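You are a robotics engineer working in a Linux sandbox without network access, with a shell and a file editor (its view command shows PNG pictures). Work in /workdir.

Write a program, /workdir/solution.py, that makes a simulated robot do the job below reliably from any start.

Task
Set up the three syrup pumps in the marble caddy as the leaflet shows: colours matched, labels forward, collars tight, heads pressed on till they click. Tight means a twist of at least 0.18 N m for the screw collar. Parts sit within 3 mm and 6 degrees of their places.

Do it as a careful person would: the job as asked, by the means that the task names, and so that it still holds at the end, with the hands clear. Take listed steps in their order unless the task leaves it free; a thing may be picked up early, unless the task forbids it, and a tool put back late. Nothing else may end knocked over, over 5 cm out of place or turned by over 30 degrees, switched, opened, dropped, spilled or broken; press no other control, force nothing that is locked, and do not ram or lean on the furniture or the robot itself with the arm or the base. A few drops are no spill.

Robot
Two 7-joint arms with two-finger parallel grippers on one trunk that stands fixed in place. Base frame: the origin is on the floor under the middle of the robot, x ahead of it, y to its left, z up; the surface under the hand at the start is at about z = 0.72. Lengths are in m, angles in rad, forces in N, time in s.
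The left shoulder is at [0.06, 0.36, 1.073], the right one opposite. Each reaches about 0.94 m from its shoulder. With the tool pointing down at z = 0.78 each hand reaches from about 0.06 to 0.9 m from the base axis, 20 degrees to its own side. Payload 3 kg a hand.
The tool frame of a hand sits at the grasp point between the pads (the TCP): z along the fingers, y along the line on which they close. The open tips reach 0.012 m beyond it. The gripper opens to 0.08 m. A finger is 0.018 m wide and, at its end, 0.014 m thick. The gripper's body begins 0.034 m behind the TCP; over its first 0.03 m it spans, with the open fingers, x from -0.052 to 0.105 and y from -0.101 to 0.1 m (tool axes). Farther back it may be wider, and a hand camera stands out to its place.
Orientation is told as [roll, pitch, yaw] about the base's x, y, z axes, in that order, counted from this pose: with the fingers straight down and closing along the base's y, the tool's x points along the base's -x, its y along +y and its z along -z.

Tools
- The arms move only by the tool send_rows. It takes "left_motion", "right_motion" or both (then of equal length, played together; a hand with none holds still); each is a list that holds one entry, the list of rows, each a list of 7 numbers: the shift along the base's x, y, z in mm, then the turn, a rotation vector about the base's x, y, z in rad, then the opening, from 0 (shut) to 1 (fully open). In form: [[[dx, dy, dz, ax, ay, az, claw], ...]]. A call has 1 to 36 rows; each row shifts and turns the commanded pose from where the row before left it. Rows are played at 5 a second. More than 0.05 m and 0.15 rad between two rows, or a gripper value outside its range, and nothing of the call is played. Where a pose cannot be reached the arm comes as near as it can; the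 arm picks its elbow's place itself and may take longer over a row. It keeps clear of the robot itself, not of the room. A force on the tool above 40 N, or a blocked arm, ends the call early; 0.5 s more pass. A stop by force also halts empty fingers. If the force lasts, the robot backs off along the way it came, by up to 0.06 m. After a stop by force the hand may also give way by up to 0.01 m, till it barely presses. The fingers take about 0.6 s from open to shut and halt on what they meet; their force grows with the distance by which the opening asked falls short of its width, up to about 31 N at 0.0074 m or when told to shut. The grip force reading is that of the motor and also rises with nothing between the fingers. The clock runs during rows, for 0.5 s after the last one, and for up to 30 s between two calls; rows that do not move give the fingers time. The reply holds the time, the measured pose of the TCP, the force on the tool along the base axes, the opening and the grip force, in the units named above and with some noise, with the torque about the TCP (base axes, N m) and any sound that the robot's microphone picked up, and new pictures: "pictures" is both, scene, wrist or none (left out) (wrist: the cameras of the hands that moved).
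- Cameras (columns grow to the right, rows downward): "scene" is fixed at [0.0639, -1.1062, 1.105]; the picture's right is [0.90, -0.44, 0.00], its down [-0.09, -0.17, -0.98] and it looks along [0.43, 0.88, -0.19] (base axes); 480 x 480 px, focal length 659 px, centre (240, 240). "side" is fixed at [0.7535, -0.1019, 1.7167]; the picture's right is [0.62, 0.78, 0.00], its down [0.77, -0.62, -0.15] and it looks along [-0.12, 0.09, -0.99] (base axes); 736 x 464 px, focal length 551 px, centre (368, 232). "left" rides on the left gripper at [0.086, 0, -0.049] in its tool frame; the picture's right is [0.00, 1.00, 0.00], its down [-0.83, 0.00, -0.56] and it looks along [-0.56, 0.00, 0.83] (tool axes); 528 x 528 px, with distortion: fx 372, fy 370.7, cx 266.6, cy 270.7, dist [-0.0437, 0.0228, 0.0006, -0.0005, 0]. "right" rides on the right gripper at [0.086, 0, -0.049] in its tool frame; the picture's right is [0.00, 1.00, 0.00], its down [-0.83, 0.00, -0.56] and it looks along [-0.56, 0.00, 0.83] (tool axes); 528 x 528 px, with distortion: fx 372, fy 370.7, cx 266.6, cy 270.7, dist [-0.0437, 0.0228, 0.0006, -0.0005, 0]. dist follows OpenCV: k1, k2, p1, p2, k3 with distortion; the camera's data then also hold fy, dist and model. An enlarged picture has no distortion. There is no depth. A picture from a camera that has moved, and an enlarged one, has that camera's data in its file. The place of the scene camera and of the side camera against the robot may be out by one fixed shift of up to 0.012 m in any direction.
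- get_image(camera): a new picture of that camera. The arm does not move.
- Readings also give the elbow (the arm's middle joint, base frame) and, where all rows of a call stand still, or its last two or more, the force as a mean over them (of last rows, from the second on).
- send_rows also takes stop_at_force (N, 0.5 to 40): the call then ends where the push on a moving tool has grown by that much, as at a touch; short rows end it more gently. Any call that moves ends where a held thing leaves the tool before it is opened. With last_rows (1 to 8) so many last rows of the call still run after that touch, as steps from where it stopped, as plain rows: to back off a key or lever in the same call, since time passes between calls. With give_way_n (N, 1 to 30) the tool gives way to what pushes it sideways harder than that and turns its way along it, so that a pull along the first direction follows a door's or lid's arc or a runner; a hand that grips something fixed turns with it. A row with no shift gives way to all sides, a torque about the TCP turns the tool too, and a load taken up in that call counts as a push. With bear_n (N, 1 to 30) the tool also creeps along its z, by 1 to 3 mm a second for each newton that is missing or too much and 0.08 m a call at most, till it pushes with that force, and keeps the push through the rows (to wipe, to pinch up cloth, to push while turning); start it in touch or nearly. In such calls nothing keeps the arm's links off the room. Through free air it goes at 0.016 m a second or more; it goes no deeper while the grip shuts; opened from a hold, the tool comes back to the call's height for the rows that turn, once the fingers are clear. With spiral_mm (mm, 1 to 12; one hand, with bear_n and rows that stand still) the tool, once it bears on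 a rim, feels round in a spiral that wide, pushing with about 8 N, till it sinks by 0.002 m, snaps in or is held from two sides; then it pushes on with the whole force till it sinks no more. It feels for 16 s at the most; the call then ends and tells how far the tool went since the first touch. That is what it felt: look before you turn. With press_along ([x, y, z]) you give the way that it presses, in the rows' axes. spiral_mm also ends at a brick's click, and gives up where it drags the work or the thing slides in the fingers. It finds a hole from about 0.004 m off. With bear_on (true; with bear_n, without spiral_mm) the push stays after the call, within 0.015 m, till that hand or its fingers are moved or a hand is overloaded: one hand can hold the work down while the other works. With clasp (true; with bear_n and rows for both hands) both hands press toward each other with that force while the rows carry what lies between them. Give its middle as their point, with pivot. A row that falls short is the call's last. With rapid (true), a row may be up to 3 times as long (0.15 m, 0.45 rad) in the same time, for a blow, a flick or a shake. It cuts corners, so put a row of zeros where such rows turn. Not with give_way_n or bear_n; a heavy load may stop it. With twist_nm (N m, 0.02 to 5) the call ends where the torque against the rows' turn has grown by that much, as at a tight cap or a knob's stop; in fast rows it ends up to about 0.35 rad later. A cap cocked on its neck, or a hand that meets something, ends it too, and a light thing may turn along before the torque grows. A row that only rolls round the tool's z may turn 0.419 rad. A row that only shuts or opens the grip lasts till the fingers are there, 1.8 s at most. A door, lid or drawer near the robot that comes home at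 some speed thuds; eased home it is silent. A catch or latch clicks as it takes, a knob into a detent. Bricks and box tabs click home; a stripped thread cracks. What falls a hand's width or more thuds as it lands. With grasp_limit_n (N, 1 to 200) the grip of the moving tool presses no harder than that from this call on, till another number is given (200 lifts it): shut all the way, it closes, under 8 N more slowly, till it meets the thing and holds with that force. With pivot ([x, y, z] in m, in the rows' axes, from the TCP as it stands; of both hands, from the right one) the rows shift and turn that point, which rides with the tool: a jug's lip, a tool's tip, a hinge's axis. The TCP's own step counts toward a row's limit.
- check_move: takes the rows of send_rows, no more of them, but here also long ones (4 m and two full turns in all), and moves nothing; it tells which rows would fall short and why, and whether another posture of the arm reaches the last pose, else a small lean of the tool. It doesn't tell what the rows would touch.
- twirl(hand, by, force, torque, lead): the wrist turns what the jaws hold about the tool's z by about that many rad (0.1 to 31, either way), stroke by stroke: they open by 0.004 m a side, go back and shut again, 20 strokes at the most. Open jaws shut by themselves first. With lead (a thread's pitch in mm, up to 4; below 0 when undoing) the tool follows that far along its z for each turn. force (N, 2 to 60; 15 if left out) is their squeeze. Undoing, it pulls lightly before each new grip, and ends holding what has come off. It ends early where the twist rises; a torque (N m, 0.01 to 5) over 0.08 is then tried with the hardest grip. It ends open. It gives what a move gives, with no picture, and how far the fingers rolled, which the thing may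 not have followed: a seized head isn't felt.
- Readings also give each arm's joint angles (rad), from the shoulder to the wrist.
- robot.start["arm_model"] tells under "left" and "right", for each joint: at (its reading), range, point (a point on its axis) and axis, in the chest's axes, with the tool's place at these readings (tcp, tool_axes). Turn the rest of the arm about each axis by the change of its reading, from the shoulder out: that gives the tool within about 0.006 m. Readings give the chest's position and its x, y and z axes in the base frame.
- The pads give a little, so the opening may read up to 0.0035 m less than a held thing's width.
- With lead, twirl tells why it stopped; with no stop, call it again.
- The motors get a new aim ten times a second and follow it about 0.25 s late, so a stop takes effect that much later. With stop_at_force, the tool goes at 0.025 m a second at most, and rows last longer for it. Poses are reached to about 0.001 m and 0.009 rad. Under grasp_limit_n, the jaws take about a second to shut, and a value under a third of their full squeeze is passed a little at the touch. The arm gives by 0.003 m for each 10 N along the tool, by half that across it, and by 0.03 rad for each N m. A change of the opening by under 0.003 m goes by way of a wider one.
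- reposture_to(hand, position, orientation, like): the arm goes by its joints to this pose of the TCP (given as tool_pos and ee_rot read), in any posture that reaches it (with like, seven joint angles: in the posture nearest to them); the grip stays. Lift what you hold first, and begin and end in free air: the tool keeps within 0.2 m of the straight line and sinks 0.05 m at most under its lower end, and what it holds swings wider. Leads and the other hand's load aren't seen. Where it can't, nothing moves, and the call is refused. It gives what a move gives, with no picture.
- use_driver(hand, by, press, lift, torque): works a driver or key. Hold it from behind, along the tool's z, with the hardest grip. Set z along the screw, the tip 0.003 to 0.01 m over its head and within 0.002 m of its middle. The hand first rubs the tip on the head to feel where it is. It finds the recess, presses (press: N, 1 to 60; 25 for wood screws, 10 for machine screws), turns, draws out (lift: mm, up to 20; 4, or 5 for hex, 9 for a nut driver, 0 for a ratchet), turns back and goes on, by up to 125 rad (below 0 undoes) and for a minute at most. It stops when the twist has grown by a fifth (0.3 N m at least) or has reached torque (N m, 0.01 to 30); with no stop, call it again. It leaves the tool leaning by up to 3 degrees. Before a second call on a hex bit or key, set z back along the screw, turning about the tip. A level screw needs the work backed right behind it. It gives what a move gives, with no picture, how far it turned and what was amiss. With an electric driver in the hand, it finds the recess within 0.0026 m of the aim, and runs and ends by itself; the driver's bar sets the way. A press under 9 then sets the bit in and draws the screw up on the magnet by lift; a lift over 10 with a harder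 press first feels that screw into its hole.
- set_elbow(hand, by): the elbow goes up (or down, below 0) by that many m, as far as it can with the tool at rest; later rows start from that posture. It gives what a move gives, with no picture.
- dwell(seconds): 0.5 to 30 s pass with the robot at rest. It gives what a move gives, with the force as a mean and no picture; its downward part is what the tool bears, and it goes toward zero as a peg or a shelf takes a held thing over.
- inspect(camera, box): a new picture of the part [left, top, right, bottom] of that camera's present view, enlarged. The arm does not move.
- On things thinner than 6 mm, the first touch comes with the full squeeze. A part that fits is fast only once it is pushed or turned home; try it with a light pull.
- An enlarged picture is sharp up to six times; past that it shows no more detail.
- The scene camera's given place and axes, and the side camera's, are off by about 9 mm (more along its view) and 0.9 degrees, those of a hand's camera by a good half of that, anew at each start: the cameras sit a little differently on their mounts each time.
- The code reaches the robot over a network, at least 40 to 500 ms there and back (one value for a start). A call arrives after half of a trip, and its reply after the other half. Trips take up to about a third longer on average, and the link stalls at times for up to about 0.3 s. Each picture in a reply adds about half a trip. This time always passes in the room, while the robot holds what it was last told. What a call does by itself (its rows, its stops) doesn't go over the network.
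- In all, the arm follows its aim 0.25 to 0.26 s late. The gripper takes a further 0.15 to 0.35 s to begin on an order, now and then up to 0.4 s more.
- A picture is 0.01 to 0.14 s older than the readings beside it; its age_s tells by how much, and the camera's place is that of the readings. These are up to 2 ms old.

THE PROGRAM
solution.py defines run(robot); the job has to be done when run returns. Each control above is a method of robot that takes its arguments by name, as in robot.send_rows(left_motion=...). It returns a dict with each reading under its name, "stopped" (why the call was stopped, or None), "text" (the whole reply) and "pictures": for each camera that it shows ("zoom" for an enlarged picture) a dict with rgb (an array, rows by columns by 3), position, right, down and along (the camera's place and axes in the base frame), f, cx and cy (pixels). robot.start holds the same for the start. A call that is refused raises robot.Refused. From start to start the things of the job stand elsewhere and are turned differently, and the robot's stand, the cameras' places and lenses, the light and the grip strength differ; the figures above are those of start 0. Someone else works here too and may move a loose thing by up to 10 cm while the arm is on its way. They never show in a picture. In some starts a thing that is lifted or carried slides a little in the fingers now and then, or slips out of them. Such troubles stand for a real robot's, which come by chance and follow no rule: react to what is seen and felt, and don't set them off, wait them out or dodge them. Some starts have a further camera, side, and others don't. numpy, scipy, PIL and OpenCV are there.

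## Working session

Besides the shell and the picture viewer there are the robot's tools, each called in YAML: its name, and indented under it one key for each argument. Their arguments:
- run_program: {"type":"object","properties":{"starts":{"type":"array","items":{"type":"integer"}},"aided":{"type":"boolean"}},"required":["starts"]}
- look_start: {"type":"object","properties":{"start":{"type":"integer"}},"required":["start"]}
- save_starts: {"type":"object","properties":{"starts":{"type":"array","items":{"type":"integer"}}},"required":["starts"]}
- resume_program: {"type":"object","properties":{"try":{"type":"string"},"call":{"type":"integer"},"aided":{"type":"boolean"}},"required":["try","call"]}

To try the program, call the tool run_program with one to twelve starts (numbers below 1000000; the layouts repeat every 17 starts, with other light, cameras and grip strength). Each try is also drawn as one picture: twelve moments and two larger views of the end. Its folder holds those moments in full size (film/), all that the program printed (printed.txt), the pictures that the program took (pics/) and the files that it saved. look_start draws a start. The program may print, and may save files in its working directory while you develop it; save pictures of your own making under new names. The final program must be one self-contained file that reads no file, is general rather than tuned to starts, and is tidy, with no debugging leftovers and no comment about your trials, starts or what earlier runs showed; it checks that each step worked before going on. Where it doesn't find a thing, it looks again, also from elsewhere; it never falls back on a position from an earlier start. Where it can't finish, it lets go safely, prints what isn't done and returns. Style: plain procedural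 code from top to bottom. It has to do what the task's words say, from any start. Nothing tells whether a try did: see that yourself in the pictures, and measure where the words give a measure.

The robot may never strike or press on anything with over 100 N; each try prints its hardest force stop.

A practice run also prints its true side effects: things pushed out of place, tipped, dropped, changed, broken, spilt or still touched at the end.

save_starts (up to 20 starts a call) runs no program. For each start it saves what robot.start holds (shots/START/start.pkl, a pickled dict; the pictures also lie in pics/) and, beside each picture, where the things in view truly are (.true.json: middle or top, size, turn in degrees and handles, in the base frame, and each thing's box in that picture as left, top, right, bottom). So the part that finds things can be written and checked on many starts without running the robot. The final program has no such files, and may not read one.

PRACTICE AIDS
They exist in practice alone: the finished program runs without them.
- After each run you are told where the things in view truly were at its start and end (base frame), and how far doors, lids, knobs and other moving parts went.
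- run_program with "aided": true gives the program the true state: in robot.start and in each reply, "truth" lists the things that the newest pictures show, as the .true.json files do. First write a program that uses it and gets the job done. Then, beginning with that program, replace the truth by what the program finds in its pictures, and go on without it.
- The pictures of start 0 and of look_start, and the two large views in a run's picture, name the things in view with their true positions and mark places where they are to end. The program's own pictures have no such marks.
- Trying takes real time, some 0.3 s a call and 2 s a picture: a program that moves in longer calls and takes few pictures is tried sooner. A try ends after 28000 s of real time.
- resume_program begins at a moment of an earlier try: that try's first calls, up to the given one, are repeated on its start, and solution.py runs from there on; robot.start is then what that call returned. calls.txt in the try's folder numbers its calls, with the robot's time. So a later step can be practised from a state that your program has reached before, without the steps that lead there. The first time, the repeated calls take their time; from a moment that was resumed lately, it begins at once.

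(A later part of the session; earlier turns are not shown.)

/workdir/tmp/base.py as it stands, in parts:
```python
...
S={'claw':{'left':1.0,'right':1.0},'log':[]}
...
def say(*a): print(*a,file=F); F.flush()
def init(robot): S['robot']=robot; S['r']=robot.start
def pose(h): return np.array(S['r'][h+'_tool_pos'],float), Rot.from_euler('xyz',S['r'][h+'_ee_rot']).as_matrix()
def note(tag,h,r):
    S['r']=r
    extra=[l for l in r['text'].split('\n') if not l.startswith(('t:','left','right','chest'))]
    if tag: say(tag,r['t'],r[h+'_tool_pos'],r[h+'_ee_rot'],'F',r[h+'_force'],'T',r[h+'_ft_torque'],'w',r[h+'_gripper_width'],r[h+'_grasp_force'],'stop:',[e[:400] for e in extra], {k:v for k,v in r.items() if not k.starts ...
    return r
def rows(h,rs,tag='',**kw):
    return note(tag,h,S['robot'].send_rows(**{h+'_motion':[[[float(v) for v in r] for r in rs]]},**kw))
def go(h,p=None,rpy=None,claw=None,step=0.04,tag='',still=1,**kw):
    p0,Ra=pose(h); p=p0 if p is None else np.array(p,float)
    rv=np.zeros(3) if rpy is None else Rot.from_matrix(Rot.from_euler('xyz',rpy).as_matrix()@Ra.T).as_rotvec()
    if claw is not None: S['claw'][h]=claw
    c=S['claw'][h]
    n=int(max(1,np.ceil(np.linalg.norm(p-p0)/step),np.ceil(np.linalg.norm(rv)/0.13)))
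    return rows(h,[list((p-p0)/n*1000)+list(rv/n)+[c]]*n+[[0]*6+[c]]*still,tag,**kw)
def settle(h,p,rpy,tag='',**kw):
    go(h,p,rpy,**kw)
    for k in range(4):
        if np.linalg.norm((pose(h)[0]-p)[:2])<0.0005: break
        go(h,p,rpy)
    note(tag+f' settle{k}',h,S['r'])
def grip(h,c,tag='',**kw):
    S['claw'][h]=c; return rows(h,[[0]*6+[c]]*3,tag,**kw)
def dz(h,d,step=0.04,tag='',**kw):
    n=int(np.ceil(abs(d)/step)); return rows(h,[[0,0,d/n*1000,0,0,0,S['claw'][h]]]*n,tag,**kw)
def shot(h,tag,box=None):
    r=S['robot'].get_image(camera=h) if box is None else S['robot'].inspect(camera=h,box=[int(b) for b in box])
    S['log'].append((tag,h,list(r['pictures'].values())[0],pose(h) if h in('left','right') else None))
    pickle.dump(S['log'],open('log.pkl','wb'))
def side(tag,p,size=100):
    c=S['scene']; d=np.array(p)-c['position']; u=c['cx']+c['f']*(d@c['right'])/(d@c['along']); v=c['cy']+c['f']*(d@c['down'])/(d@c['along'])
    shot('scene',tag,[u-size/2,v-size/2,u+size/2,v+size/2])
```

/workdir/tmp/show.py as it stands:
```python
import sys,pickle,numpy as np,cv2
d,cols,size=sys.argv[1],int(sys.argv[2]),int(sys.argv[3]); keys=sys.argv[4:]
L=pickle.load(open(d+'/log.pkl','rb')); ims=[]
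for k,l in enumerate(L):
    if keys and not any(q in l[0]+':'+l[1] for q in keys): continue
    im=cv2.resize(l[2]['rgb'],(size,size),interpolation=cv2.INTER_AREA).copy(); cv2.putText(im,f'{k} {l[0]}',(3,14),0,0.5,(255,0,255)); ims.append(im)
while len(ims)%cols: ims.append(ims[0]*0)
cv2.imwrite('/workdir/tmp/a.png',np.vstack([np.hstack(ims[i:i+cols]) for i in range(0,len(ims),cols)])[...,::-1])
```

resume_program:
  try: "006_start0"
  call: 113

```text
start 0: the program ran to its end; ended at 250 s after 24 calls; force stops 0; side effects: none; picture: runs/007_start0/film.png
truly, at the start (base frame, m): marble syrup caddy middle [0.655, -0.055, 0.737], turned -90.0 degrees; square chocolate bottle middle [0.67, 0.138, 0.784], turned 92.0 degrees; brown neck ring middle [0.467, -0.108, 0.724], turned -105.0 degrees; syrup pump middle [0.58, 0.203, 0.801], turned -90.0 degrees; square caramel bottle middle [0.754, 0.022, 0.784], turned 0.0 degrees; orange neck ring middle [0.54, -0.068, 0.724], turned -141.0 degrees; syrup pump middle [0.645, 0.203, 0.801], turned -90.0 degrees; square vanilla bottle middle [0.503, 0.114, 0.784], turned 60.0 degrees; yellow neck ring middle [0.775, -0.147, 0.724], turned 0.0 degrees; syrup pump middle [0.71, 0.203, 0.801], turned -90.0 degrees; screw collar middle [0.697, -0.318, 0.729], turned -134.0 degrees; pump head middle [0.591, -0.331, 0.732], turned 15.0 degrees; screw collar middle [0.561, -0.241, 0.729], turned -19.0 degrees; pump head middle [0.459, -0.273, 0.732], turned 94.0 degrees; screw collar middle [0.522, 0.002, 0.729], turned -136.0 degrees; pump head middle [0.673, -0.231, 0.732], turned 18.0 degrees
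truly, at the end (base frame, m): marble syrup caddy middle [0.655, -0.055, 0.737], turned -90.0 degrees; square chocolate bottle middle [0.67, 0.138, 0.784], turned 92.0 degrees; brown neck ring middle [0.467, -0.108, 0.724], turned -105.0 degrees; syrup pump middle [0.656, -0.139, 0.819], turned -90.0 degrees; square caramel bottle middle [0.754, 0.022, 0.784], turned 0.0 degrees; orange neck ring middle [0.656, -0.139, 0.834], turned -144.0 degrees; syrup pump middle [0.645, 0.203, 0.801], turned -90.0 degrees; square vanilla bottle middle [0.655, -0.14, 0.794], turned -90.0 degrees; yellow neck ring middle [0.775, -0.147, 0.724], turned 0.0 degrees; syrup pump middle [0.71, 0.203, 0.801], turned -90.0 degrees; screw collar middle [0.697, -0.318, 0.729], turned -134.0 degrees; pump head middle [0.591, -0.331, 0.732], turned 15.0 degrees; screw collar middle [0.655, -0.14, 0.853], turned -28.0 degrees; pump head middle [0.459, -0.273, 0.732], turned 94.0 degrees; screw collar middle [0.522, 0.002, 0.729], turned -136.0 degrees; pump head middle [0.673, -0.231, 0.732], turned 18.0 degrees
```

```bash
cd /workdir; d=$(ls -d runs/*_start0* | tail -1); cat $d/out.txt | cut -c1-900; python3 tmp/show.py $d 5 330
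```

```text
start 153.8 [0.6554, -0.1391, 0.8781] [0.0, 0.004, 0.004] F [0.6, -0.1, 0.0] T [0.03, -0.01, -0.01] w 0.034 19.4 stop: [] {}
spiral 158.7 [0.6543, -0.1404, 0.8663] [0.0, 0.002, 0.002] F [-1.2, 0.0, 0.4] T [0.01, -0.01, -0.01] w 0.034 19.2 stop: ['the right tool went since the first touch: [-0.0017, -0.0013, -0.0114]', 'stopped in row 3 (right hand): it sank and bears again, or is held from two sides; the commanded pose is now the measured one'] {'the right tool went since the first touch': [-0.0017, -0.0013, -0.0114]}
twirl 200.9 [0.6546, -0.1401, 0.8627] [-0.01, 0.005, 0.421] F [0.5, 0.8, -1.1] T [0.0, -0.01, 0.0] w 0.0524 0.0 stop: ['fingers rolled: 9.006', 'strokes: 5'] {'fingers rolled': 9.006, 'strokes': 5}
twirl 230.1 [0.6552, -0.1396, 0.8618] [-0.01, -0.002, 0.459] F [0.0, 0.5, -0.3] T [-0.04, 0.01, 0.01] w 0.0531 0.1 stop: ['fingers rolled: 3.787', 'strokes: 4', 'stopped: the twist at the wrist rose to the torque asked for'] {'fingers rolled': 3.787, 'strokes': 4}
open 232.7 [0.6552, -0.1396, 0.8618] [-0.01, -0.002, 0.459] F [-0.4, 0.6, 0.6] T [0.02, -0.01, 0.0] w 0.0561 0.1 stop: [] {}
 settle2 244.2 [0.5909, -0.3312, 0.7997] [0.004, 0.005, -1.305] F [0.2, 0.1, 0.2] T [-0.02, -0.03, 0.01] w 0.048 0.1 stop: [] {}
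```

View /workdir/tmp/a.png

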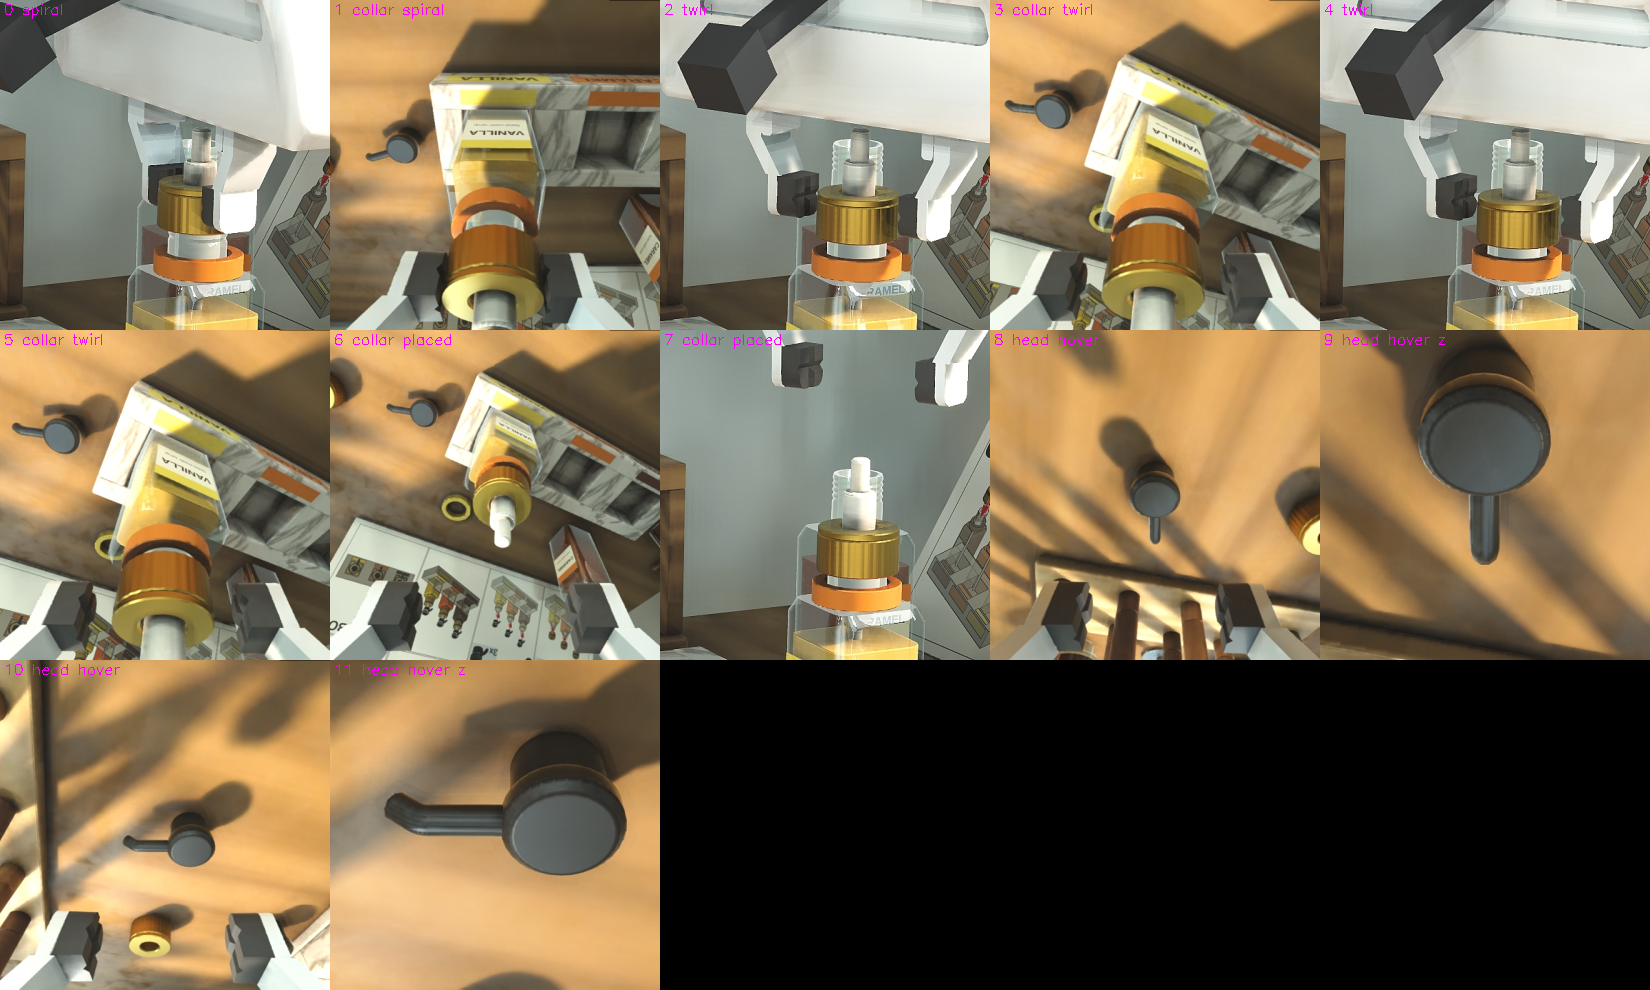

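```bash
cd /workdir; tail -3 runs/007_start0/calls.txt; cat tmp/base.py > solution.py; cat >> solution.py <<'E'
def run(robot):
    init(robot); h='right'; S['claw'][h]=0.6
    note('start',h,robot.dwell(seconds=0.5))
    S['scene']=robot.get_image(camera='scene')['pictures']['scene']
    P=[0.6556,-0.1394]
    B=[0.591,-0.331]; a=np.radians(15+90)
    d=np.array([np.sin(np.radians(15)),-np.cos(np.radians(15))]); B=list(np.array(B)-0.0125*d*0)
    go(h,B+[0.86],[0,0,0.9]); go(h,[0.591,-0.25,0.86],[0,0,a]); shot(h,'head x')
    a=np.radians(15+90-180)
    go(h,B+[0.86],[0,0,0]);settle(h,B+[0.80],[0,0,a])
    settle(h,B+[0.741],[0,0,a],'head'); shot(h,'head pre'); grip(h,0,'grip',grasp_limit_n=200); dz(h,0.2,tag='lift'); shot(h,'head held')
    a=0.0
    go(h,P+[0.94],[0,0,a]); settle(h,P+[0.918],[0,0,a],'over'); shot(h,'head over'); side('head over',P+[0.89],80)
    dz(h,-0.02,0.002,'insert',stop_at_force=3); side('head touch',P+[0.89],80); shot(h,'head touch')
    rows(h,[[0]*7]*3,'spiral',bear_n=8,spiral_mm=3); side('spiral',P+[0.89],80); shot(h,'head spiral')
    for f in (10,15,20,25,30):
        r=rows(h,[[0]*7]*8,'press %d'%f,bear_n=f)
        if 'click' in r['text']: break
    side('pressed',P+[0.89],80); shot(h,'head pressed')
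    dz(h,0.004,0.001,'pull',stop_at_force=4)
    grip(h,0.7,'open'); dz(h,0.07); shot(h,'head placed');side('head placed',P+[0.89],80)
E
```

```text
135 248.9 s send_rows
136 249.3 s get_image
137 249.8 s inspect
```

resume_program:
  try: "007_start0"
  call: 137

```text
start 0: the program ran to its end; ended at 324 s after 39 calls; force stops 0; side effects: none; picture: runs/008_start0/film.png
truly, at the start (base frame, m): marble syrup caddy middle [0.655, -0.055, 0.737], turned -90.0 degrees; square chocolate bottle middle [0.67, 0.138, 0.784], turned 92.0 degrees; brown neck ring middle [0.467, -0.108, 0.724], turned -105.0 degrees; syrup pump middle [0.58, 0.203, 0.801], turned -90.0 degrees; square caramel bottle middle [0.754, 0.022, 0.784], turned 0.0 degrees; orange neck ring middle [0.54, -0.068, 0.724], turned -141.0 degrees; syrup pump middle [0.645, 0.203, 0.801], turned -90.0 degrees; square vanilla bottle middle [0.503, 0.114, 0.784], turned 60.0 degrees; yellow neck ring middle [0.775, -0.147, 0.724], turned 0.0 degrees; syrup pump middle [0.71, 0.203, 0.801], turned -90.0 degrees; screw collar middle [0.697, -0.318, 0.729], turned -134.0 degrees; pump head middle [0.591, -0.331, 0.732], turned 15.0 degrees; screw collar middle [0.561, -0.241, 0.729], turned -19.0 degrees; pump head middle [0.459, -0.273, 0.732], turned 94.0 degrees; screw collar middle [0.522, 0.002, 0.729], turned -136.0 degrees; pump head middle [0.673, -0.231, 0.732], turned 18.0 degrees
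truly, at the end (base frame, m): marble syrup caddy middle [0.655, -0.055, 0.737], turned -90.0 degrees; square chocolate bottle middle [0.67, 0.138, 0.784], turned 92.0 degrees; brown neck ring middle [0.467, -0.108, 0.724], turned -105.0 degrees; syrup pump middle [0.656, -0.139, 0.819], turned -91.0 degrees; square caramel bottle middle [0.754, 0.022, 0.784], turned 0.0 degrees; orange neck ring middle [0.656, -0.138, 0.834], turned -144.0 degrees; syrup pump middle [0.645, 0.203, 0.801], turned -90.0 degrees; square vanilla bottle middle [0.656, -0.139, 0.794], turned -91.0 degrees; yellow neck ring middle [0.775, -0.147, 0.724], turned 0.0 degrees; syrup pump middle [0.71, 0.203, 0.801], turned -90.0 degrees; screw collar middle [0.697, -0.318, 0.729], turned -134.0 degrees; pump head middle [0.655, -0.053, 0.744], turned -51.0 degrees; screw collar middle [0.656, -0.139, 0.853], turned -30.0 degrees; pump head middle [0.459, -0.273, 0.732], turned 94.0 degrees; screw collar middle [0.522, 0.002, 0.729], turned -136.0 degrees; pump head middle [0.673, -0.231, 0.732], turned 18.0 degrees
```

```bash
cd /workdir; d=$(ls -d runs/*_start0* | tail -1); cat $d/out.txt | cut -c1-600; python3 tmp/show.py $d 5 330
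```

```text
start 251.1 [0.5888, -0.3332, 0.7993] [0.001, 0.007, 0.192] F [0.6, -0.3, -0.1] T [0.05, 0.0, 0.0] w 0.0479 0.1 stop: [] {}
 settle2 267.0 [0.591, -0.331, 0.7999] [0.0, -0.002, -1.311] F [0.5, -0.1, 0.2] T [-0.04, -0.02, -0.02] w 0.0479 0.0 stop: [] {}
head settle3 272.4 [0.5908, -0.3313, 0.7409] [0.002, -0.007, -1.311] F [-0.5, -0.5, 0.1] T [-0.01, 0.02, 0.01] w 0.0479 0.0 stop: [] {}
grip 274.8 [0.5908, -0.3313, 0.7409] [0.002, -0.007, -1.311] F [1.0, -0.6, -0.2] T [-0.01, 0.01, -0.01] w 0.0233 31.2 stop: [] {}
lift 276.7 [0.5946, -0.3296, 0.9438] [0.0, -0.004, -1.312] F [0.3, -0.5, 0.1] T [0.0, 0.02, 0.0] w 0.0233 31.1 stop: [] {}
over settle0 281.9 [0.6559, -0.1391, 0.9178] [-0.003, 0.004, -0.004] F [-0.6, 0.3, -0.6] T [-0.02, 0.01, 0.01] w 0.0233 31.1 stop: [] {}
insert 284.6 [0.657, -0.1371, 0.9127] [-0.003, 0.004, -0.004] F [0.1, -0.2, 0.0] T [0.02, 0.0, 0.03] w 0.0233 30.8 stop: ["stopped in row 4 (right hand): the force on the tool changed by as much as was asked; the commanded pose now lies on the row's line, as far along as the tool got"] {}
spiral 303.2 [0.6585, -0.135, 0.9125] [-0.005, -0.005, -0.016] F [-1.2, -1.0, 9.8] T [0.0, 0.09, -0.02] w 0.0233 30.6 stop: ['the right tool went since the first touch: [0.0012, 0.0021, 0.0002]'] {'the right tool went since the first touch': [0.0012, 0.0021, 0.0002]}
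press 10 306.8 [0.6589, -0.1349, 0.912] [-0.004, -0.007, 0.0] F [-1.7, -0.5, 9.7] T [-0.07, 0.07, 0.01] w 0.0233 31.1 stop: [] {}
press 15 309.2 [0.6596, -0.1345, 0.9119] [-0.004, -0.01, 0.0] F [-1.4, 0.4, 15.5] T [-0.09, 0.05, -0.01] w 0.0233 30.8 stop: [] {}
press 20 311.8 [0.6601, -0.1345, 0.9118] [-0.004, -0.01, 0.0] F [-2.2, -0.5, 20.1] T [-0.15, 0.13, -0.03] w 0.0233 31.3 stop: [] {}
press 25 314.3 [0.6601, -0.1342, 0.9116] [-0.004, -0.012, 0.0] F [-2.8, -1.6, 24.2] T [-0.18, 0.17, 0.01] w 0.0232 30.7 stop: [] {}
press 30 316.8 [0.6605, -0.1329, 0.9103] [-0.002, -0.01, 0.002] F [-3.0, 0.8, 29.8] T [-0.15, 0.2, -0.02] w 0.0232 30.9 stop: [] {}
pull 319.3 [0.6612, -0.1321, 0.9112] [0.0, -0.016, 0.002] F [-0.3, 0.0, 2.6] T [-0.03, 0.01, 0.01] w 0.0232 30.4 stop: ["stopped in row 2 (right hand): the force on the tool changed by as much as was asked; the commanded pose now lies on the row's line, as far along as the tool got"] {}
open 321.6 [0.6613, -0.1321, 0.9112] [0.0, -0.016, 0.002] F [0.1, 0.0, -0.4] T [-0.02, -0.01, 0.0] w 0.0563 0.0 stop: [] {}
```

View /workdir/tmp/a.png

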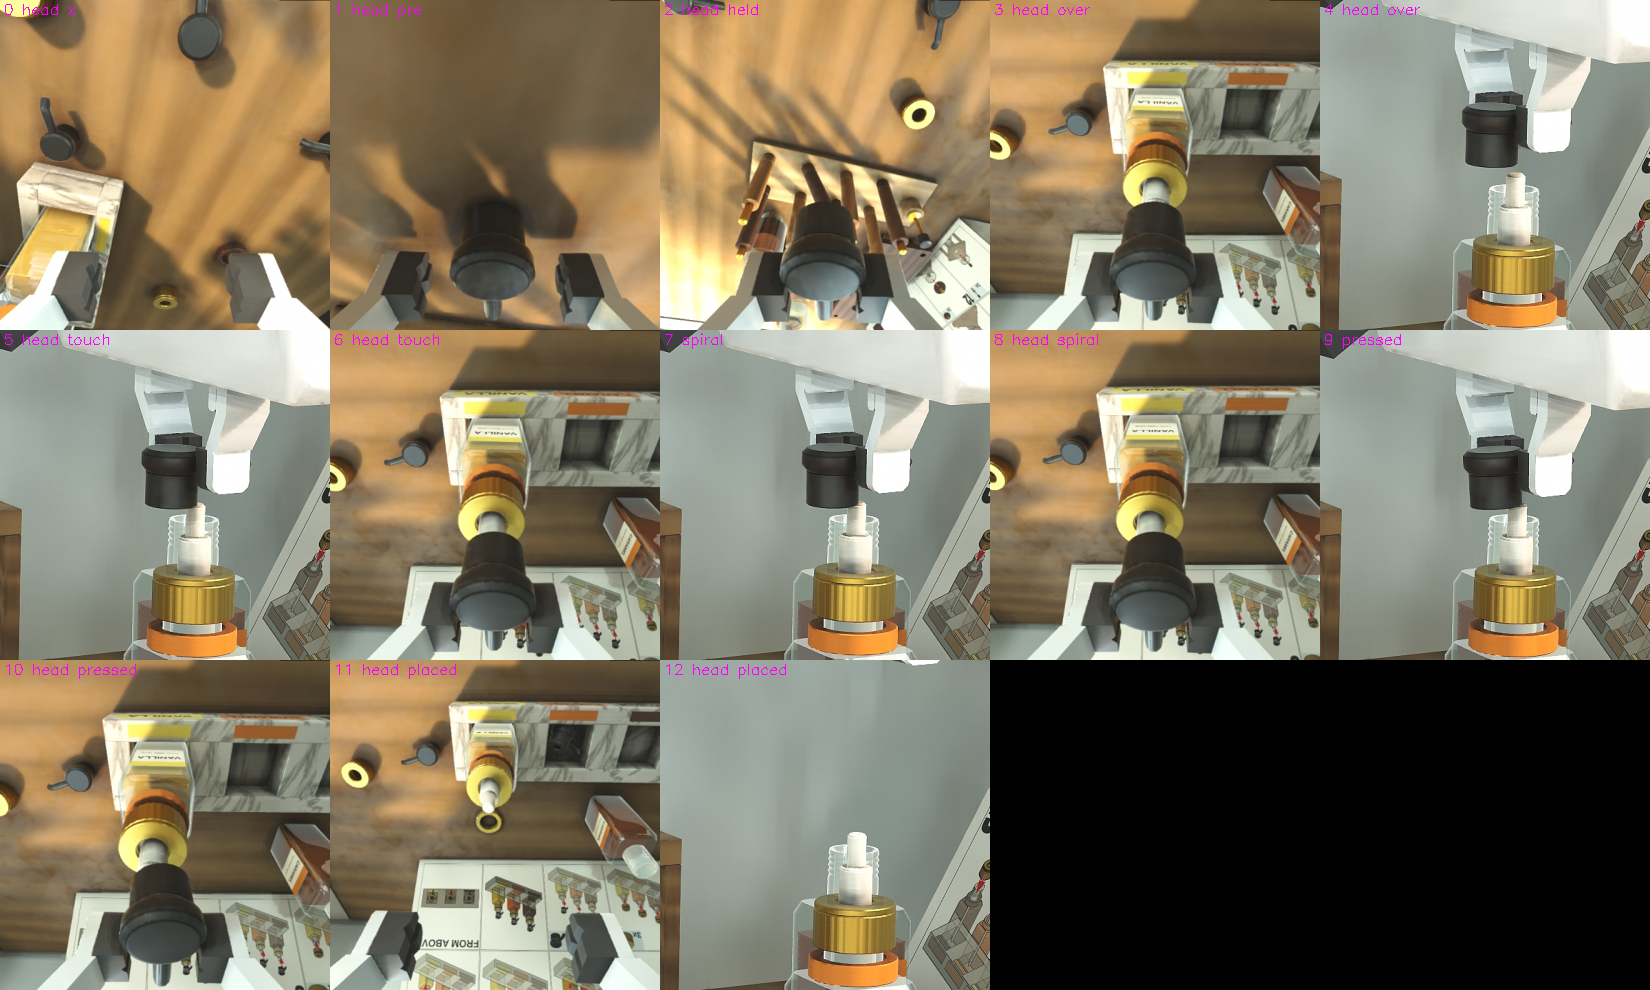

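```bash
cd /workdir; sed -i 's/0.0125\*d\*0/0.0125*d/; s/; go(h,\[0.591,-0.25,0.86\],\[0,0,a\]); shot(h,.head x.)//' solution.py; python3 - <<'E'
import pickle,numpy as np
np.set_printoptions(precision=1,suppress=True,linewidth=200,sign=' ')
L=pickle.load(open('runs/005_start0/log.pkl','rb'))
q0=np.array(L[17][1]['right_joint angles'])
for t,r in L[2:18:3]+L[18:]: print(f'{t:10s}',np.round(np.degrees(np.array(r['right_joint angles'])-q0),1),(np.array(r['right_tool_pos'])-[.63,-.1,.93])*1000,(np.array(r['right_elbow'])-L[17][1]['right_elbow'])*1000, (np.array(r['chest position'])-[0,0,1.073])*1000)
E
```

```text
wait       [ 0.   0.   0.   0.1 -0.2 -0.3  0. ] [ 0.2  0.9 -0.6] [-1.9  0.6 -1.1] [-0.1 -0.  -0.1]
wait       [-0.3 -0.5  0.   0.8 -0.2 -0.5 -0.3] [-1.1 -3.1 -0.2] [-6.1 -0.7  3.6] [-0.1 -0.  -0.1]
wait       [-0.1 -0.2  0.   0.4 -0.2 -0.5 -0.2] [ 0.  -0.6 -0.1] [-3.2  1.  -0.2] [-0.1 -0.  -0.1]
wait       [-0.1 -0.5 -0.1  0.6 -0.2 -0.3  0.2] [-0.8 -1.8  2. ] [-6.7  0.7  0.5] [-0.1 -0.  -0.1]
wait       [ 0.   0.1  0.  -0.4 -0.1  0.3  0.1] [ 1.3  0.8  1.3] [-4.4  0.  -1.5] [-0.1 -0.  -0.1]
wait       [ 0.  0.  0.  0.  0.  0.  0.] [ 0.3  0.4  0.5] [ 0.  0.  0.] [-0.1 -0.  -0.1]
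step .5x   [-0.1  0.1  0.  -0.2  0.   0.  -0.1] [ 1.3  0.   0.6] [ 0.  0.  0.] [-0.1 -0.  -0.1]
step .5x   [-0.1  0.1  0.  -0.2  0.   0.  -0.1] [ 1.3  0.   0.6] [ 0.  0.  0.] [-0.1 -0.  -0.1]
step .5x   [-0.1  0.1  0.  -0.2  0.   0.  -0.1] [ 1.3  0.   0.5] [ 0.  0.  0.] [-0.1 -0.  -0.1]
step .5x   [-0.1  0.1  0.  -0.2  0.   0.  -0.1] [ 1.3  0.1  0.6] [ 0.  0.  0.] [-0.1 -0.  -0.1]
step .5x   [-0.1  0.3 -0.1 -0.3  0.   0.  -0.2] [ 2.3 -0.3 -0.7] [-1.4  2.2 -0.6] [-0.1 -0.  -0.1]
step .5x   [-0.1  0.3 -0.1 -0.3  0.   0.  -0.2] [ 2.2 -0.3 -0.6] [-1.4  2.2 -0.6] [-0.1 -0.  -0.1]
step -.5x  [-0.1  0.3 -0.1 -0.3  0.   0.  -0.2] [ 2.2 -0.3 -0.7] [-1.4  2.2 -0.6] [-0.1 -0.  -0.1]
step -.5x  [-0.1 -0.1 -0.1  0.1  0.  -0.1 -0.2] [ 0.8 -0.9  0.3] [ 0.3  3.   0.1] [-0.1 -0.  -0.1]
step -.5x  [-0.1  0.  -0.1  0.   0.   0.  -0.2] [ 0.8 -0.9  0.2] [ 0.3  3.   0.1] [-0.1 -0.  -0.1]
step -.5x  [-0.1 -0.1 -0.1  0.   0.   0.  -0.2] [ 0.9 -0.9  0.3] [ 0.3  3.   0.1] [-0.1 -0.  -0.1]
step -.5x  [-0.1 -0.2  0.   0.2  0.  -0.1 -0.1] [ 0.  -0.3  0.3] [-0.3  1.9 -0.1] [-0.1 -0.  -0.1]
step -.5x  [-0.2 -0.3  0.   0.4  0.  -0.2 -0.2] [-0.4 -1.2  0.4] [-0.3  1.9 -0.1] [-0.1 -0.  -0.1]
step .5y   [-0.1 -0.1  0.   0.2  0.  -0.1 -0.1] [-0.3 -0.4  0.3] [-0.3  1.9 -0.1] [-0.1 -0.  -0.1]
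step .5y   [-0.1 -0.3  0.   0.3  0.  -0.2  0. ] [-0.9  0.1  0.6] [-0.3  1.9 -0.1] [-0.1 -0.  -0.1]
step .5y   [ 0.  -0.1  0.   0.1  0.  -0.1  0. ] [-0.7  0.9  0.3] [-4.   2.7 -0.1] [-0.1 -0.  -0.1]
step .5y   [ 0.   0.   0.   0.   0.   0.   0.1] [-0.3  1.7  0.5] [-0.6  0.8  0.5] [-0.1 -0.  -0.1]
step .5y   [ 0.   0.   0.   0.   0.   0.   0.1] [-0.3  1.7  0.6] [-0.6  0.8  0.5] [-0.1 -0.  -0.1]
step .5y   [ 0.   0.   0.   0.   0.   0.   0.1] [-0.3  1.7  0.5] [-0.6  0.8  0.5] [-0.1 -0.  -0.1]
step -.5y  [ 0.   0.   0.   0.   0.   0.   0.1] [-0.3  1.7  0.5] [-0.6  0.8  0.5] [-0.1 -0.  -0.1]
step -.5y  [ 0.  -0.1  0.   0.2  0.  -0.1  0.1] [-0.9  1.4  0.3] [-2.9  2.7  2.4] [ 0.  -0.  -0.1]
step -.5y  [ 0.  -0.1  0.   0.2  0.  -0.1  0.1] [-1.   1.3  0.2] [-2.9  2.7  2.4] [-0.1 -0.  -0.1]
step -.5y  [ 0.  -0.1  0.   0.2  0.  -0.1  0.1] [-1.   1.3  0.2] [-2.9  2.7  2.4] [-0.1 -0.  -0.1]
step -.5y  [ 0.  -0.3  0.   0.4  0.  -0.1  0. ] [-1.4  0.2  1.4] [-3.9  2.3  1. ] [-0.1 -0.  -0.1]
step -.5y  [-0.1 -0.2  0.   0.2  0.   0.  -0.1] [-0.5 -0.1  1.1] [-2.9 -0.6  4.2] [-0.1 -0.  -0.1]
```

resume_program:
  try: "007_start0"
  call: 137

```text
start 0: the program ran to its end; ended at 310 s after 41 calls; force stops 0; side effects: none; picture: runs/009_start0/film.png
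truly, at the start (base frame, m): marble syrup caddy middle [0.655, -0.055, 0.737], turned -90.0 degrees; square chocolate bottle middle [0.67, 0.138, 0.784], turned 92.0 degrees; brown neck ring middle [0.467, -0.108, 0.724], turned -105.0 degrees; syrup pump middle [0.58, 0.203, 0.801], turned -90.0 degrees; square caramel bottle middle [0.754, 0.022, 0.784], turned 0.0 degrees; orange neck ring middle [0.54, -0.068, 0.724], turned -141.0 degrees; syrup pump middle [0.645, 0.203, 0.801], turned -90.0 degrees; square vanilla bottle middle [0.503, 0.114, 0.784], turned 60.0 degrees; yellow neck ring middle [0.775, -0.147, 0.724], turned 0.0 degrees; syrup pump middle [0.71, 0.203, 0.801], turned -90.0 degrees; screw collar middle [0.697, -0.318, 0.729], turned -134.0 degrees; pump head middle [0.591, -0.331, 0.732], turned 15.0 degrees; screw collar middle [0.561, -0.241, 0.729], turned -19.0 degrees; pump head middle [0.459, -0.273, 0.732], turned 94.0 degrees; screw collar middle [0.522, 0.002, 0.729], turned -136.0 degrees; pump head middle [0.673, -0.231, 0.732], turned 18.0 degrees
truly, at the end (base frame, m): marble syrup caddy middle [0.655, -0.055, 0.737], turned -90.0 degrees; square chocolate bottle middle [0.67, 0.138, 0.784], turned 92.0 degrees; brown neck ring middle [0.467, -0.108, 0.724], turned -105.0 degrees; syrup pump middle [0.656, -0.138, 0.819], turned -91.0 degrees; square caramel bottle middle [0.754, 0.022, 0.784], turned 0.0 degrees; orange neck ring middle [0.655, -0.138, 0.834], turned -144.0 degrees; syrup pump middle [0.645, 0.203, 0.801], turned -90.0 degrees; square vanilla bottle middle [0.655, -0.139, 0.794], turned -91.0 degrees; yellow neck ring middle [0.775, -0.147, 0.724], turned 0.0 degrees; syrup pump middle [0.71, 0.203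, 0.801], turned -90.0 degrees; screw collar middle [0.697, -0.318, 0.729], turned -134.0 degrees; pump head middle [0.668, -0.138, 0.89], turned 90.0 degrees; screw collar middle [0.655, -0.139, 0.853], turned -30.0 degrees; pump head middle [0.459, -0.273, 0.732], turned 94.0 degrees; screw collar middle [0.522, 0.002, 0.729], turned -136.0 degrees; pump head middle [0.673, -0.231, 0.732], turned 18.0 degrees
```

```bash
cd /workdir; d=$(ls -d runs/*_start0* | tail -1); cat $d/out.txt | cut -c1-500; python3 tmp/show.py $d 6 264
```

```text
start 251.1 [0.5885, -0.3332, 0.7994] [0.002, 0.007, 0.192] F [0.6, -0.1, 0.1] T [0.03, -0.01, -0.01] w 0.0478 0.1 stop: [] {}
 settle1 260.9 [0.5875, -0.3187, 0.8002] [0.0, -0.005, -1.307] F [0.5, -0.3, 0.4] T [-0.02, 0.0, -0.04] w 0.0478 0.0 stop: [] {}
head settle3 267.6 [0.5879, -0.3187, 0.7415] [0.004, 0.003, -1.307] F [-0.2, 0.4, -0.6] T [0.02, -0.01, 0.02] w 0.0478 0.1 stop: [] {}
grip 270.0 [0.5878, -0.3187, 0.7414] [0.004, 0.003, -1.307] F [-0.2, -0.6, 0.3] T [-0.02, -0.02, 0.0] w 0.0246 31.3 stop: [] {}
lift 271.8 [0.5894, -0.3198, 0.9394] [0.004, 0.003, -1.307] F [0.2, -0.6, -1.1] T [-0.01, 0.04, 0.0] w 0.0246 31.1 stop: [] {}
over settle3 282.1 [0.6557, -0.14, 0.9189] [0.003, -0.005, 0.005] F [0.1, 0.4, 0.3] T [0.01, 0.01, 0.03] w 0.0246 30.5 stop: [] {}
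insert 285.1 [0.6559, -0.1395, 0.9122] [0.003, -0.004, 0.005] F [-0.2, 1.9, 0.5] T [0.0, -0.01, -0.02] w 0.0246 31.3 stop: ["stopped in row 6 (right hand): the force on the tool changed by as much as was asked; the commanded pose now lies on the row's line, as far along as the tool got"] {}
spiral 289.3 [0.6556, -0.1389, 0.9039] [0.007, -0.002, 0.002] F [-0.8, 0.1, 0.7] T [0.01, 0.02, 0.0] w 0.0246 31.2 stop: ['the right tool went since the first touch: [-0.001, 0.0002, -0.008]', 'stopped in row 3 (right hand): it sank and bears again, or is held from two sides; the commanded pose is now the measured one'] {'the right tool went since the first touch': [-0.001, 0.0002, -0.008]}
press 10 292.9 [0.657, -0.139, 0.9033] [0.007, -0.007, 0.002] F [-1.8, -0.4, 9.8] T [0.01, 0.06, -0.04] w 0.0246 31.3 stop: [] {}
press 15 295.4 [0.657, -0.1389, 0.8995] [0.009, -0.009, 0.002] F [-2.1, -0.8, 13.7] T [-0.05, 0.04, 0.03] w 0.0246 30.7 stop: ['heard: snap'] {'heard': 'snap'}
press 20 297.9 [0.6581, -0.1388, 0.8993] [0.009, -0.012, 0.002] F [-2.9, -1.7, 19.0] T [0.0, 0.03, 0.01] w 0.0246 30.8 stop: [] {}
press 25 300.3 [0.658, -0.1386, 0.8993] [0.009, -0.014, 0.002] F [-3.7, -3.2, 24.5] T [-0.08, 0.04, 0.0] w 0.0246 31.2 stop: [] {}
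press 30 302.8 [0.6588, -0.1385, 0.8991] [0.009, -0.017, 0.002] F [-3.9, -3.7, 30.6] T [-0.08, 0.05, 0.01] w 0.0246 31.3 stop: [] {}
pull 305.2 [0.659, -0.1387, 0.8995] [0.01, -0.025, 0.0] F [-0.3, 0.1, 1.1] T [-0.05, 0.02, 0.0] w 0.0246 31.1 stop: ["stopped in row 2 (right hand): the force on the tool changed by as much as was asked; the commanded pose now lies on the row's line, as far along as the tool got"] {}
open 307.3 [0.6589, -0.1387, 0.8994] [0.009, -0.025, 0.0] F [0.1, 0.2, 0.0] T [-0.03, -0.01, 0.0] w 0.0558 0.0 stop: [] {}
```

View /workdir/tmp/a.png

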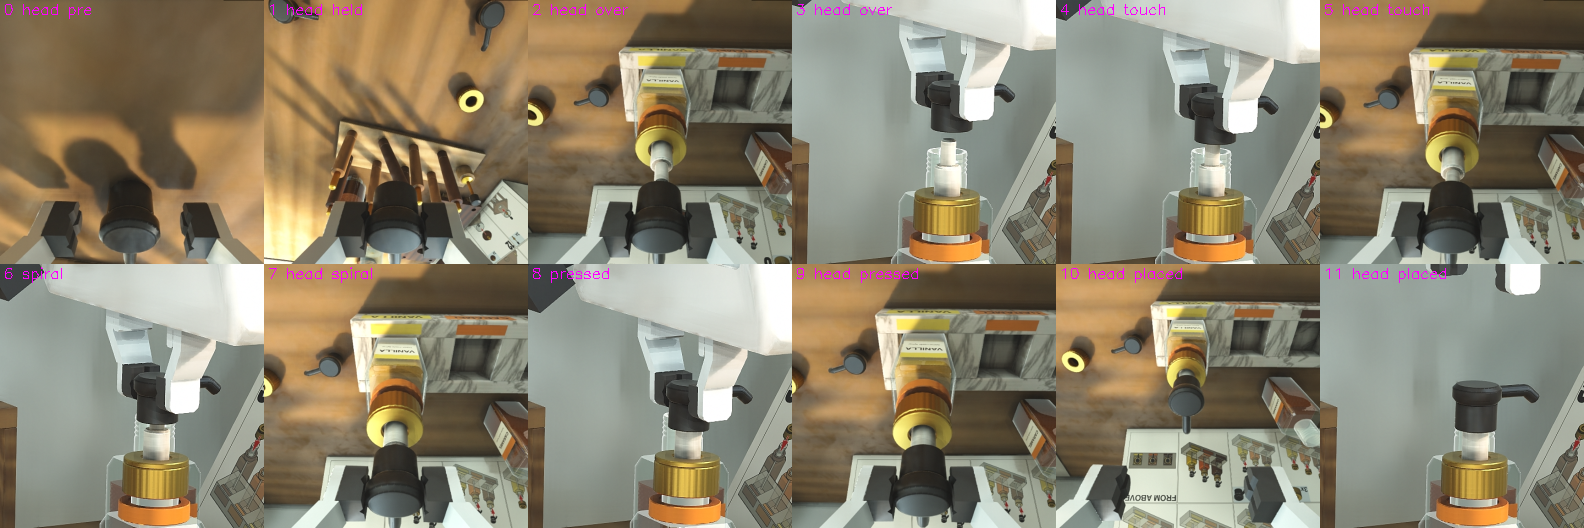

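```bash
cd /workdir; cat tmp/base.py > solution.py; cat >> solution.py <<'E'
def run(robot):
    init(robot); h='right'
    go('left',[0.36,0.46,1.06],[0,0,0])
    np.set_printoptions(precision=1,suppress=True,linewidth=250,sign=' ')
    cmd=pose(h)[0].copy(); C={'p':cmd,'R':pose(h)[1]}
    def mv(p,R=None,still=0,step=0.04,**kw):
        rv=np.zeros(3) if R is None else Rot.from_matrix(R@C['R'].T).as_rotvec()
        n=int(max(1,np.ceil(np.linalg.norm(p-C['p'])/step),np.ceil(np.linalg.norm(rv)/0.13)))
        rows(h,[list((p-C['p'])/n*1000)+list(rv/n)+[1]]*n+[[0]*6+[1]]*still,**kw); C['p']=p.copy()
        if R is not None: C['R']=R
    for P,yaw in (([0.65,-0.14,0.92],0),([0.67,0.03,0.92],1.0),([0.76,-0.05,0.92],-0.5)):
        P=np.array(P); R=Rot.from_euler('z',yaw).as_matrix()
        for mode in ('open','fb.5','fb1','slow','guard'):
            mv(P+[-0.1,-0.05,0.06],np.eye(3)); mv(P+[0,0,0.04],R); E=[]; off=np.zeros(3)
            for z in [0.03,0.02,0.015]+list(np.arange(0.012,-0.012,-0.002)):
                t=P+[0,0,z]
                mv(t+off,**({'step':0.0005} if mode=='slow' else {'stop_at_force':3} if mode=='guard' else {}))
                e=pose(h)[0]-t; E.append(e*1000)
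                if mode.startswith('fb'): off[:2]-=e[:2]*float(mode[2:])
            E=np.array(E); say(mode,'x',E[:,0]); say(mode,'y',E[:,1])
            if mode=='open': say(mode,'z',E[:,2])
E
```

```text
(no output)
```

run_program:
  starts: [0]

```text
start 0: the program ran to its end; ended at 368 s after 256 calls; force stops 0; side effects: none; picture: runs/010_start0/film.png
truly, at the start (base frame, m): marble syrup caddy middle [0.655, -0.055, 0.737], turned -90.0 degrees; square chocolate bottle middle [0.67, 0.138, 0.784], turned 92.0 degrees; brown neck ring middle [0.467, -0.108, 0.724], turned -105.0 degrees; syrup pump middle [0.58, 0.203, 0.801], turned -90.0 degrees; square caramel bottle middle [0.754, 0.022, 0.784], turned 0.0 degrees; orange neck ring middle [0.54, -0.068, 0.724], turned -141.0 degrees; syrup pump middle [0.645, 0.203, 0.801], turned -90.0 degrees; square vanilla bottle middle [0.503, 0.114, 0.784], turned 60.0 degrees; yellow neck ring middle [0.775, -0.147, 0.724], turned 0.0 degrees; syrup pump middle [0.71, 0.203, 0.801], turned -90.0 degrees; screw collar middle [0.697, -0.318, 0.729], turned -134.0 degrees; pump head middle [0.591, -0.331, 0.732], turned 15.0 degrees; screw collar middle [0.561, -0.241, 0.729], turned -19.0 degrees; pump head middle [0.459, -0.273, 0.732], turned 94.0 degrees; screw collar middle [0.522, 0.002, 0.729], turned -136.0 degrees; pump head middle [0.673, -0.231, 0.732], turned 18.0 degrees
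truly, at the end (base frame, m): marble syrup caddy middle [0.655, -0.055, 0.737], turned -90.0 degrees; square chocolate bottle middle [0.67, 0.138, 0.784], turned 92.0 degrees; brown neck ring middle [0.467, -0.108, 0.724], turned -105.0 degrees; syrup pump middle [0.58, 0.203, 0.801], turned -90.0 degrees; square caramel bottle middle [0.754, 0.022, 0.784], turned 0.0 degrees; orange neck ring middle [0.54, -0.068, 0.724], turned -141.0 degrees; syrup pump middle [0.645, 0.203, 0.801], turned -90.0 degrees; square vanilla bottle middle [0.503, 0.114, 0.784], turned 60.0 degrees; yellow neck ring middle [0.775, -0.147, 0.724], turned 0.0 degrees; syrup pump middle [0.71, 0.203, 0.801], turned -90.0 degrees; screw collar middle [0.697, -0.318, 0.729], turned -134.0 degrees; pump head middle [0.591, -0.331, 0.732], turned 15.0 degrees; screw collar middle [0.561, -0.241, 0.729], turned -19.0 degrees; pump head middle [0.459, -0.273, 0.732], turned 94.0 degrees; screw collar middle [0.522, 0.002, 0.729], turned -136.0 degrees; pump head middle [0.673, -0.231, 0.732], turned 18.0 degrees
```

```bash
cd /workdir; d=$(ls -d runs/*_start0* | tail -1); cat $d/out.txt | cut -c1-500
```

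```text
open x [ 0.8  0.1 -0.2  0.7  0.6  0.8 -0.5 -0.5  0.6 -0.4 -0.5 -0.4 -1.  -0.9  0.1]
open y [ 0.6  1.3  0.9  0.6  0.4  0.9  1.1  1.   0.6  1.1  1.1  1.2  0.1  0.4 -0.4]
open z [ 1.6  0.9  0.4  0.4  0.2 -0.1  0.7 -0.5  0.5  0.2  0.3  0.5  0.2  0.3  0.6]
fb.5 x [-1.8 -0.3  0.1  0.9  0.1 -0.3 -0.2  0.7  0.2  0.2 -0.7  0.1 -0.6 -0.5  0.4]
fb.5 y [ 1.7  0.3  1.1 -0.1 -0.1 -1.  -1.1  0.1  0.1 -0.3 -0.6 -1.  -0.5  0.6  0. ]
fb1 x [-1.4 -0.5  0.9 -0.4  0.7  0.2 -0.3 -0.3  0.  -0.1  0.1  0.2  0.  -0.3  0.1]
fb1 y [-1.3  0.2  0.8  0.3 -0.1 -1.   0.4  0.4  0.4  0.4  0.3  0.5  0.4 -0.4 -0.4]
slow x [-0.4 -0.2 -1.1 -1.2 -1.3 -1.4 -0.6 -1.1 -0.1 -0.3 -0.4  0.   0.1 -1.   0. ]
slow y [-0.2 -0.1  0.1  0.2 -0.1  0.  -0.7  0.  -0.5  0.   1.3  0.3  0.3  0.9  0.5]
guard x [-2.  -2.2 -1.4 -1.4 -1.6 -1.6 -1.1 -1.   0.3 -0.2  0.  -0.4 -0.3  0.1  0.1]
guard y [-0.3 -0.4  0.5 -0.2  0.2  0.   0.9  0.9  0.5  0.7  0.6 -0.4 -0.2  0.8  0.8]
open x [ 0.2  0.2 -1.1 -1.3  0.1 -0.7 -0.6 -0.9 -0.9 -1.1 -1.5 -1.6 -1.3 -1.2 -1.1]
open y [ 0.2  0.6 -0.3  0.  -0.4  0.9  1.   0.3  0.2  0.1 -0.2 -0.1  0.   0.2  0. ]
open z [-2.7 -3.4 -2.4 -1.3 -1.6 -1.8 -0.8 -2.5 -2.6 -1.2 -1.9 -2.3 -1.4 -1.7 -2.3]
fb.5 x [ 0.5  0.7 -0.6 -0.8 -0.9  0.2 -0.5 -0.3 -0.3  0.2  0.2  0.1 -0.2  0.2  0.1]
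fb.5 y [-0.5  0.2  0.9  0.8  0.3  0.1 -0.7 -0.6 -0.8  0.1  0.1  0.2 -0.6  0.1  0.1]
fb1 x [ 0.1  0.3 -1.1  0.5 -0.6  0.8 -0.5 -0.4 -0.2 -0.1  0.9  0.2  0.1 -0.7 -0.2]
fb1 y [ 1.7 -0.3 -0.1 -0.8 -0.1 -0.7 -0.1 -0.7  0.4  0.1 -0.4  1.2 -1.  -0.3  0.6]
slow x [-0.6 -0.5  0.4 -0.4 -1.   0.  -1.2 -0.4 -0.8 -0.9 -1.7 -1.5 -0.4 -1.5 -1.6]
slow y [-1.2 -1.2 -2.  -0.5 -1.6 -0.7 -1.5 -1.7 -1.7 -1.7 -1.1 -1.1 -1.5 -1.  -1.1]
guard x [-1.4 -0.5 -0.4 -1.7 -0.8 -0.9 -0.9 -0.7 -0.8 -0.5 -0.7  0.1  0.4  0.2  0.3]
guard y [-1.1 -1.7 -1.4 -1.  -1.5 -1.6 -1.5 -1.6 -1.4 -1.3 -1.3 -1.7 -1.8 -1.7 -1.7]
open x [ 1.1  0.1 -1.  -0.8 -1.6 -1.5 -0.3 -0.4 -0.6 -1.2 -1.  -0.8 -0.7 -0.8 -0.6]
open y [-2.3 -2.  -1.4 -1.3 -1.6 -1.2 -1.5 -1.6 -1.5 -1.  -1.  -0.2 -0.6 -0.7 -0.5]
open z [-5.2 -4.3 -4.6 -4.6 -5.3 -5.3 -5.  -5.  -4.1 -5.6 -4.7 -4.8 -5.1 -5.3 -5.3]
fb.5 x [ 0.7 -1.1  0.2  0.3 -0.5 -0.6 -0.3  0.8  0.3 -0.4 -0.1 -1.  -0.6 -0.7  0.7]
fb.5 y [-0.2 -0.2 -0.5 -0.6  0.1 -0.1  0.8 -0.2  0.1 -1.4 -0.3  0.   0.9 -0.2 -0.2]
fb1 x [-1.4  0.8  0.5 -0.6 -0.6  0.3  0.5  0.4 -0.9  0.1  0.7 -1.   0.1 -0.1  0. ]
fb1 y [-1.1  0.3  0.3 -0.1 -0.1 -0.8  0.2 -0.6  0.5  0.1  0.7  0.4  0.   0.   0. ]
slow x [-1.3 -0.6 -1.3 -1.1 -1.2 -1.2 -0.1 -0.4 -0.9 -1.1 -1.2 -0.6 -1.4 -1.7 -1.4]
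slow y [-0.7 -0.2 -0.8 -0.5 -0.3 -0.1 -1.1  0.3 -0.7 -0.8 -1.  -0.4  0.2 -0.2 -1. ]
guard x [-0.8 -1.7 -0.7 -0.3 -0.2 -0.2 -0.8 -1.1 -1.9 -1.6 -1.5 -1.6 -0.8 -0.5 -0.8]
guard y [-2.  -0.9 -1.9 -0.6 -0.6 -0.8 -0.3 -0.5 -0.2 -0.7 -0.8 -0.7 -1.  -1.3 -1. ]
```

```bash
mkdir -p /workdir/src; cd /workdir; cat > tmp/survey0.py <<'E'
import math, pickle
import numpy as np
from scipy.spatial.transform import Rotation as Rot
FLIP=np.diag([-1.,1,-1]); SH={'left':np.array([.06,.36,1.073]),'right':np.array([.06,-.36,1.073])}
W={}
def rot(a): return Rot.from_euler('xyz',a).as_matrix()
def pose(h):
    r=W['r']; p=np.array(r[h+'_tool_pos']); a=np.array(r[h+'_ee_rot']); d=p-SH[h]
    g=math.atan2(d[1],d[0])-r[h+'_joint angles'][6]; a[2]+=2*np.pi*round((g-a[2])/2/np.pi)
    return p,a
def move(h,p,a,**kw):
    p0,a0=pose(h); p=np.array(p,float); a=np.array(a,float)
    n=int(np.ceil(1.5*max(np.linalg.norm(p-p0)/.045,np.linalg.norm(a-a0)/.14,1))); t=np.linspace(0,1,n+1); t=t*t*(3-2*t)
    P=p0+t[:,None]*(p-p0); R=Rot.from_euler('xyz',a0+t[:,None]*(a-a0))
    rows=np.c_[np.diff(P,axis=0)*1000,(R[1:]*R[:-1].inv()).as_rotvec(),np.ones(n)].tolist()+[[0]*6+[1]]*3
    while rows:
        W['r']=W['robot'].send_rows(**{h+'_motion':[rows[:36]]},**(kw if len(rows)<=36 else {})); rows=rows[36:]
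    return W['r']
def run(robot):
    W['robot']=robot; W['r']=robot.start; log=[]; f=open('out.txt','w')
    for h,sg,o in (('right',-1,'left'),('left',1,'right')):
        move(o,[0.38,-0.48*sg,1.06],[0,0,0])
        A=[(0.46,0.27,1.08,0.40,0),(0.46,0.06,1.08,0.40,0),(0.62,0.05,1.08,0.2,0),(0.67,0.27,1.08,0.25,0)]
        if h=='right': A+=[(0.62,0.16,1.05,0.15,-1.3),(0.60,0.10,0.97,-0.15,0.4),(0.60,0.20,1.05,0.15,1.6),(0.72,0.10,1.05,0.3,3.3),(0.74,0.28,1.05,0.3,3.1)]
        else: A+=[(0.60,0.20,1.05,0.15,-1.6),(0.60,0.10,0.97,-0.15,-0.4),(0.60,0.14,1.05,0.15,1.4),(0.72,0.10,1.05,0.3,2.8),(0.74,0.28,1.05,0.3,3.1)]
        for x,y,z,pitch,yaw in A:
            r=move(h,[x,y*sg,z],[0,pitch,yaw],pictures='wrist')
            print(h,x,y,z,pitch,yaw,r[h+'_tool_pos'],r[h+'_ee_rot'],r[h+'_joint angles'],r['stopped'],file=f)
            log.append((h,r['pictures'][h],r[h+'_tool_pos'],r[h+'_ee_rot']))
    pickle.dump(log,open('log.pkl','wb')); f.close()
E
cp tmp/survey0.py solution.py
```

```text
(no output)
```

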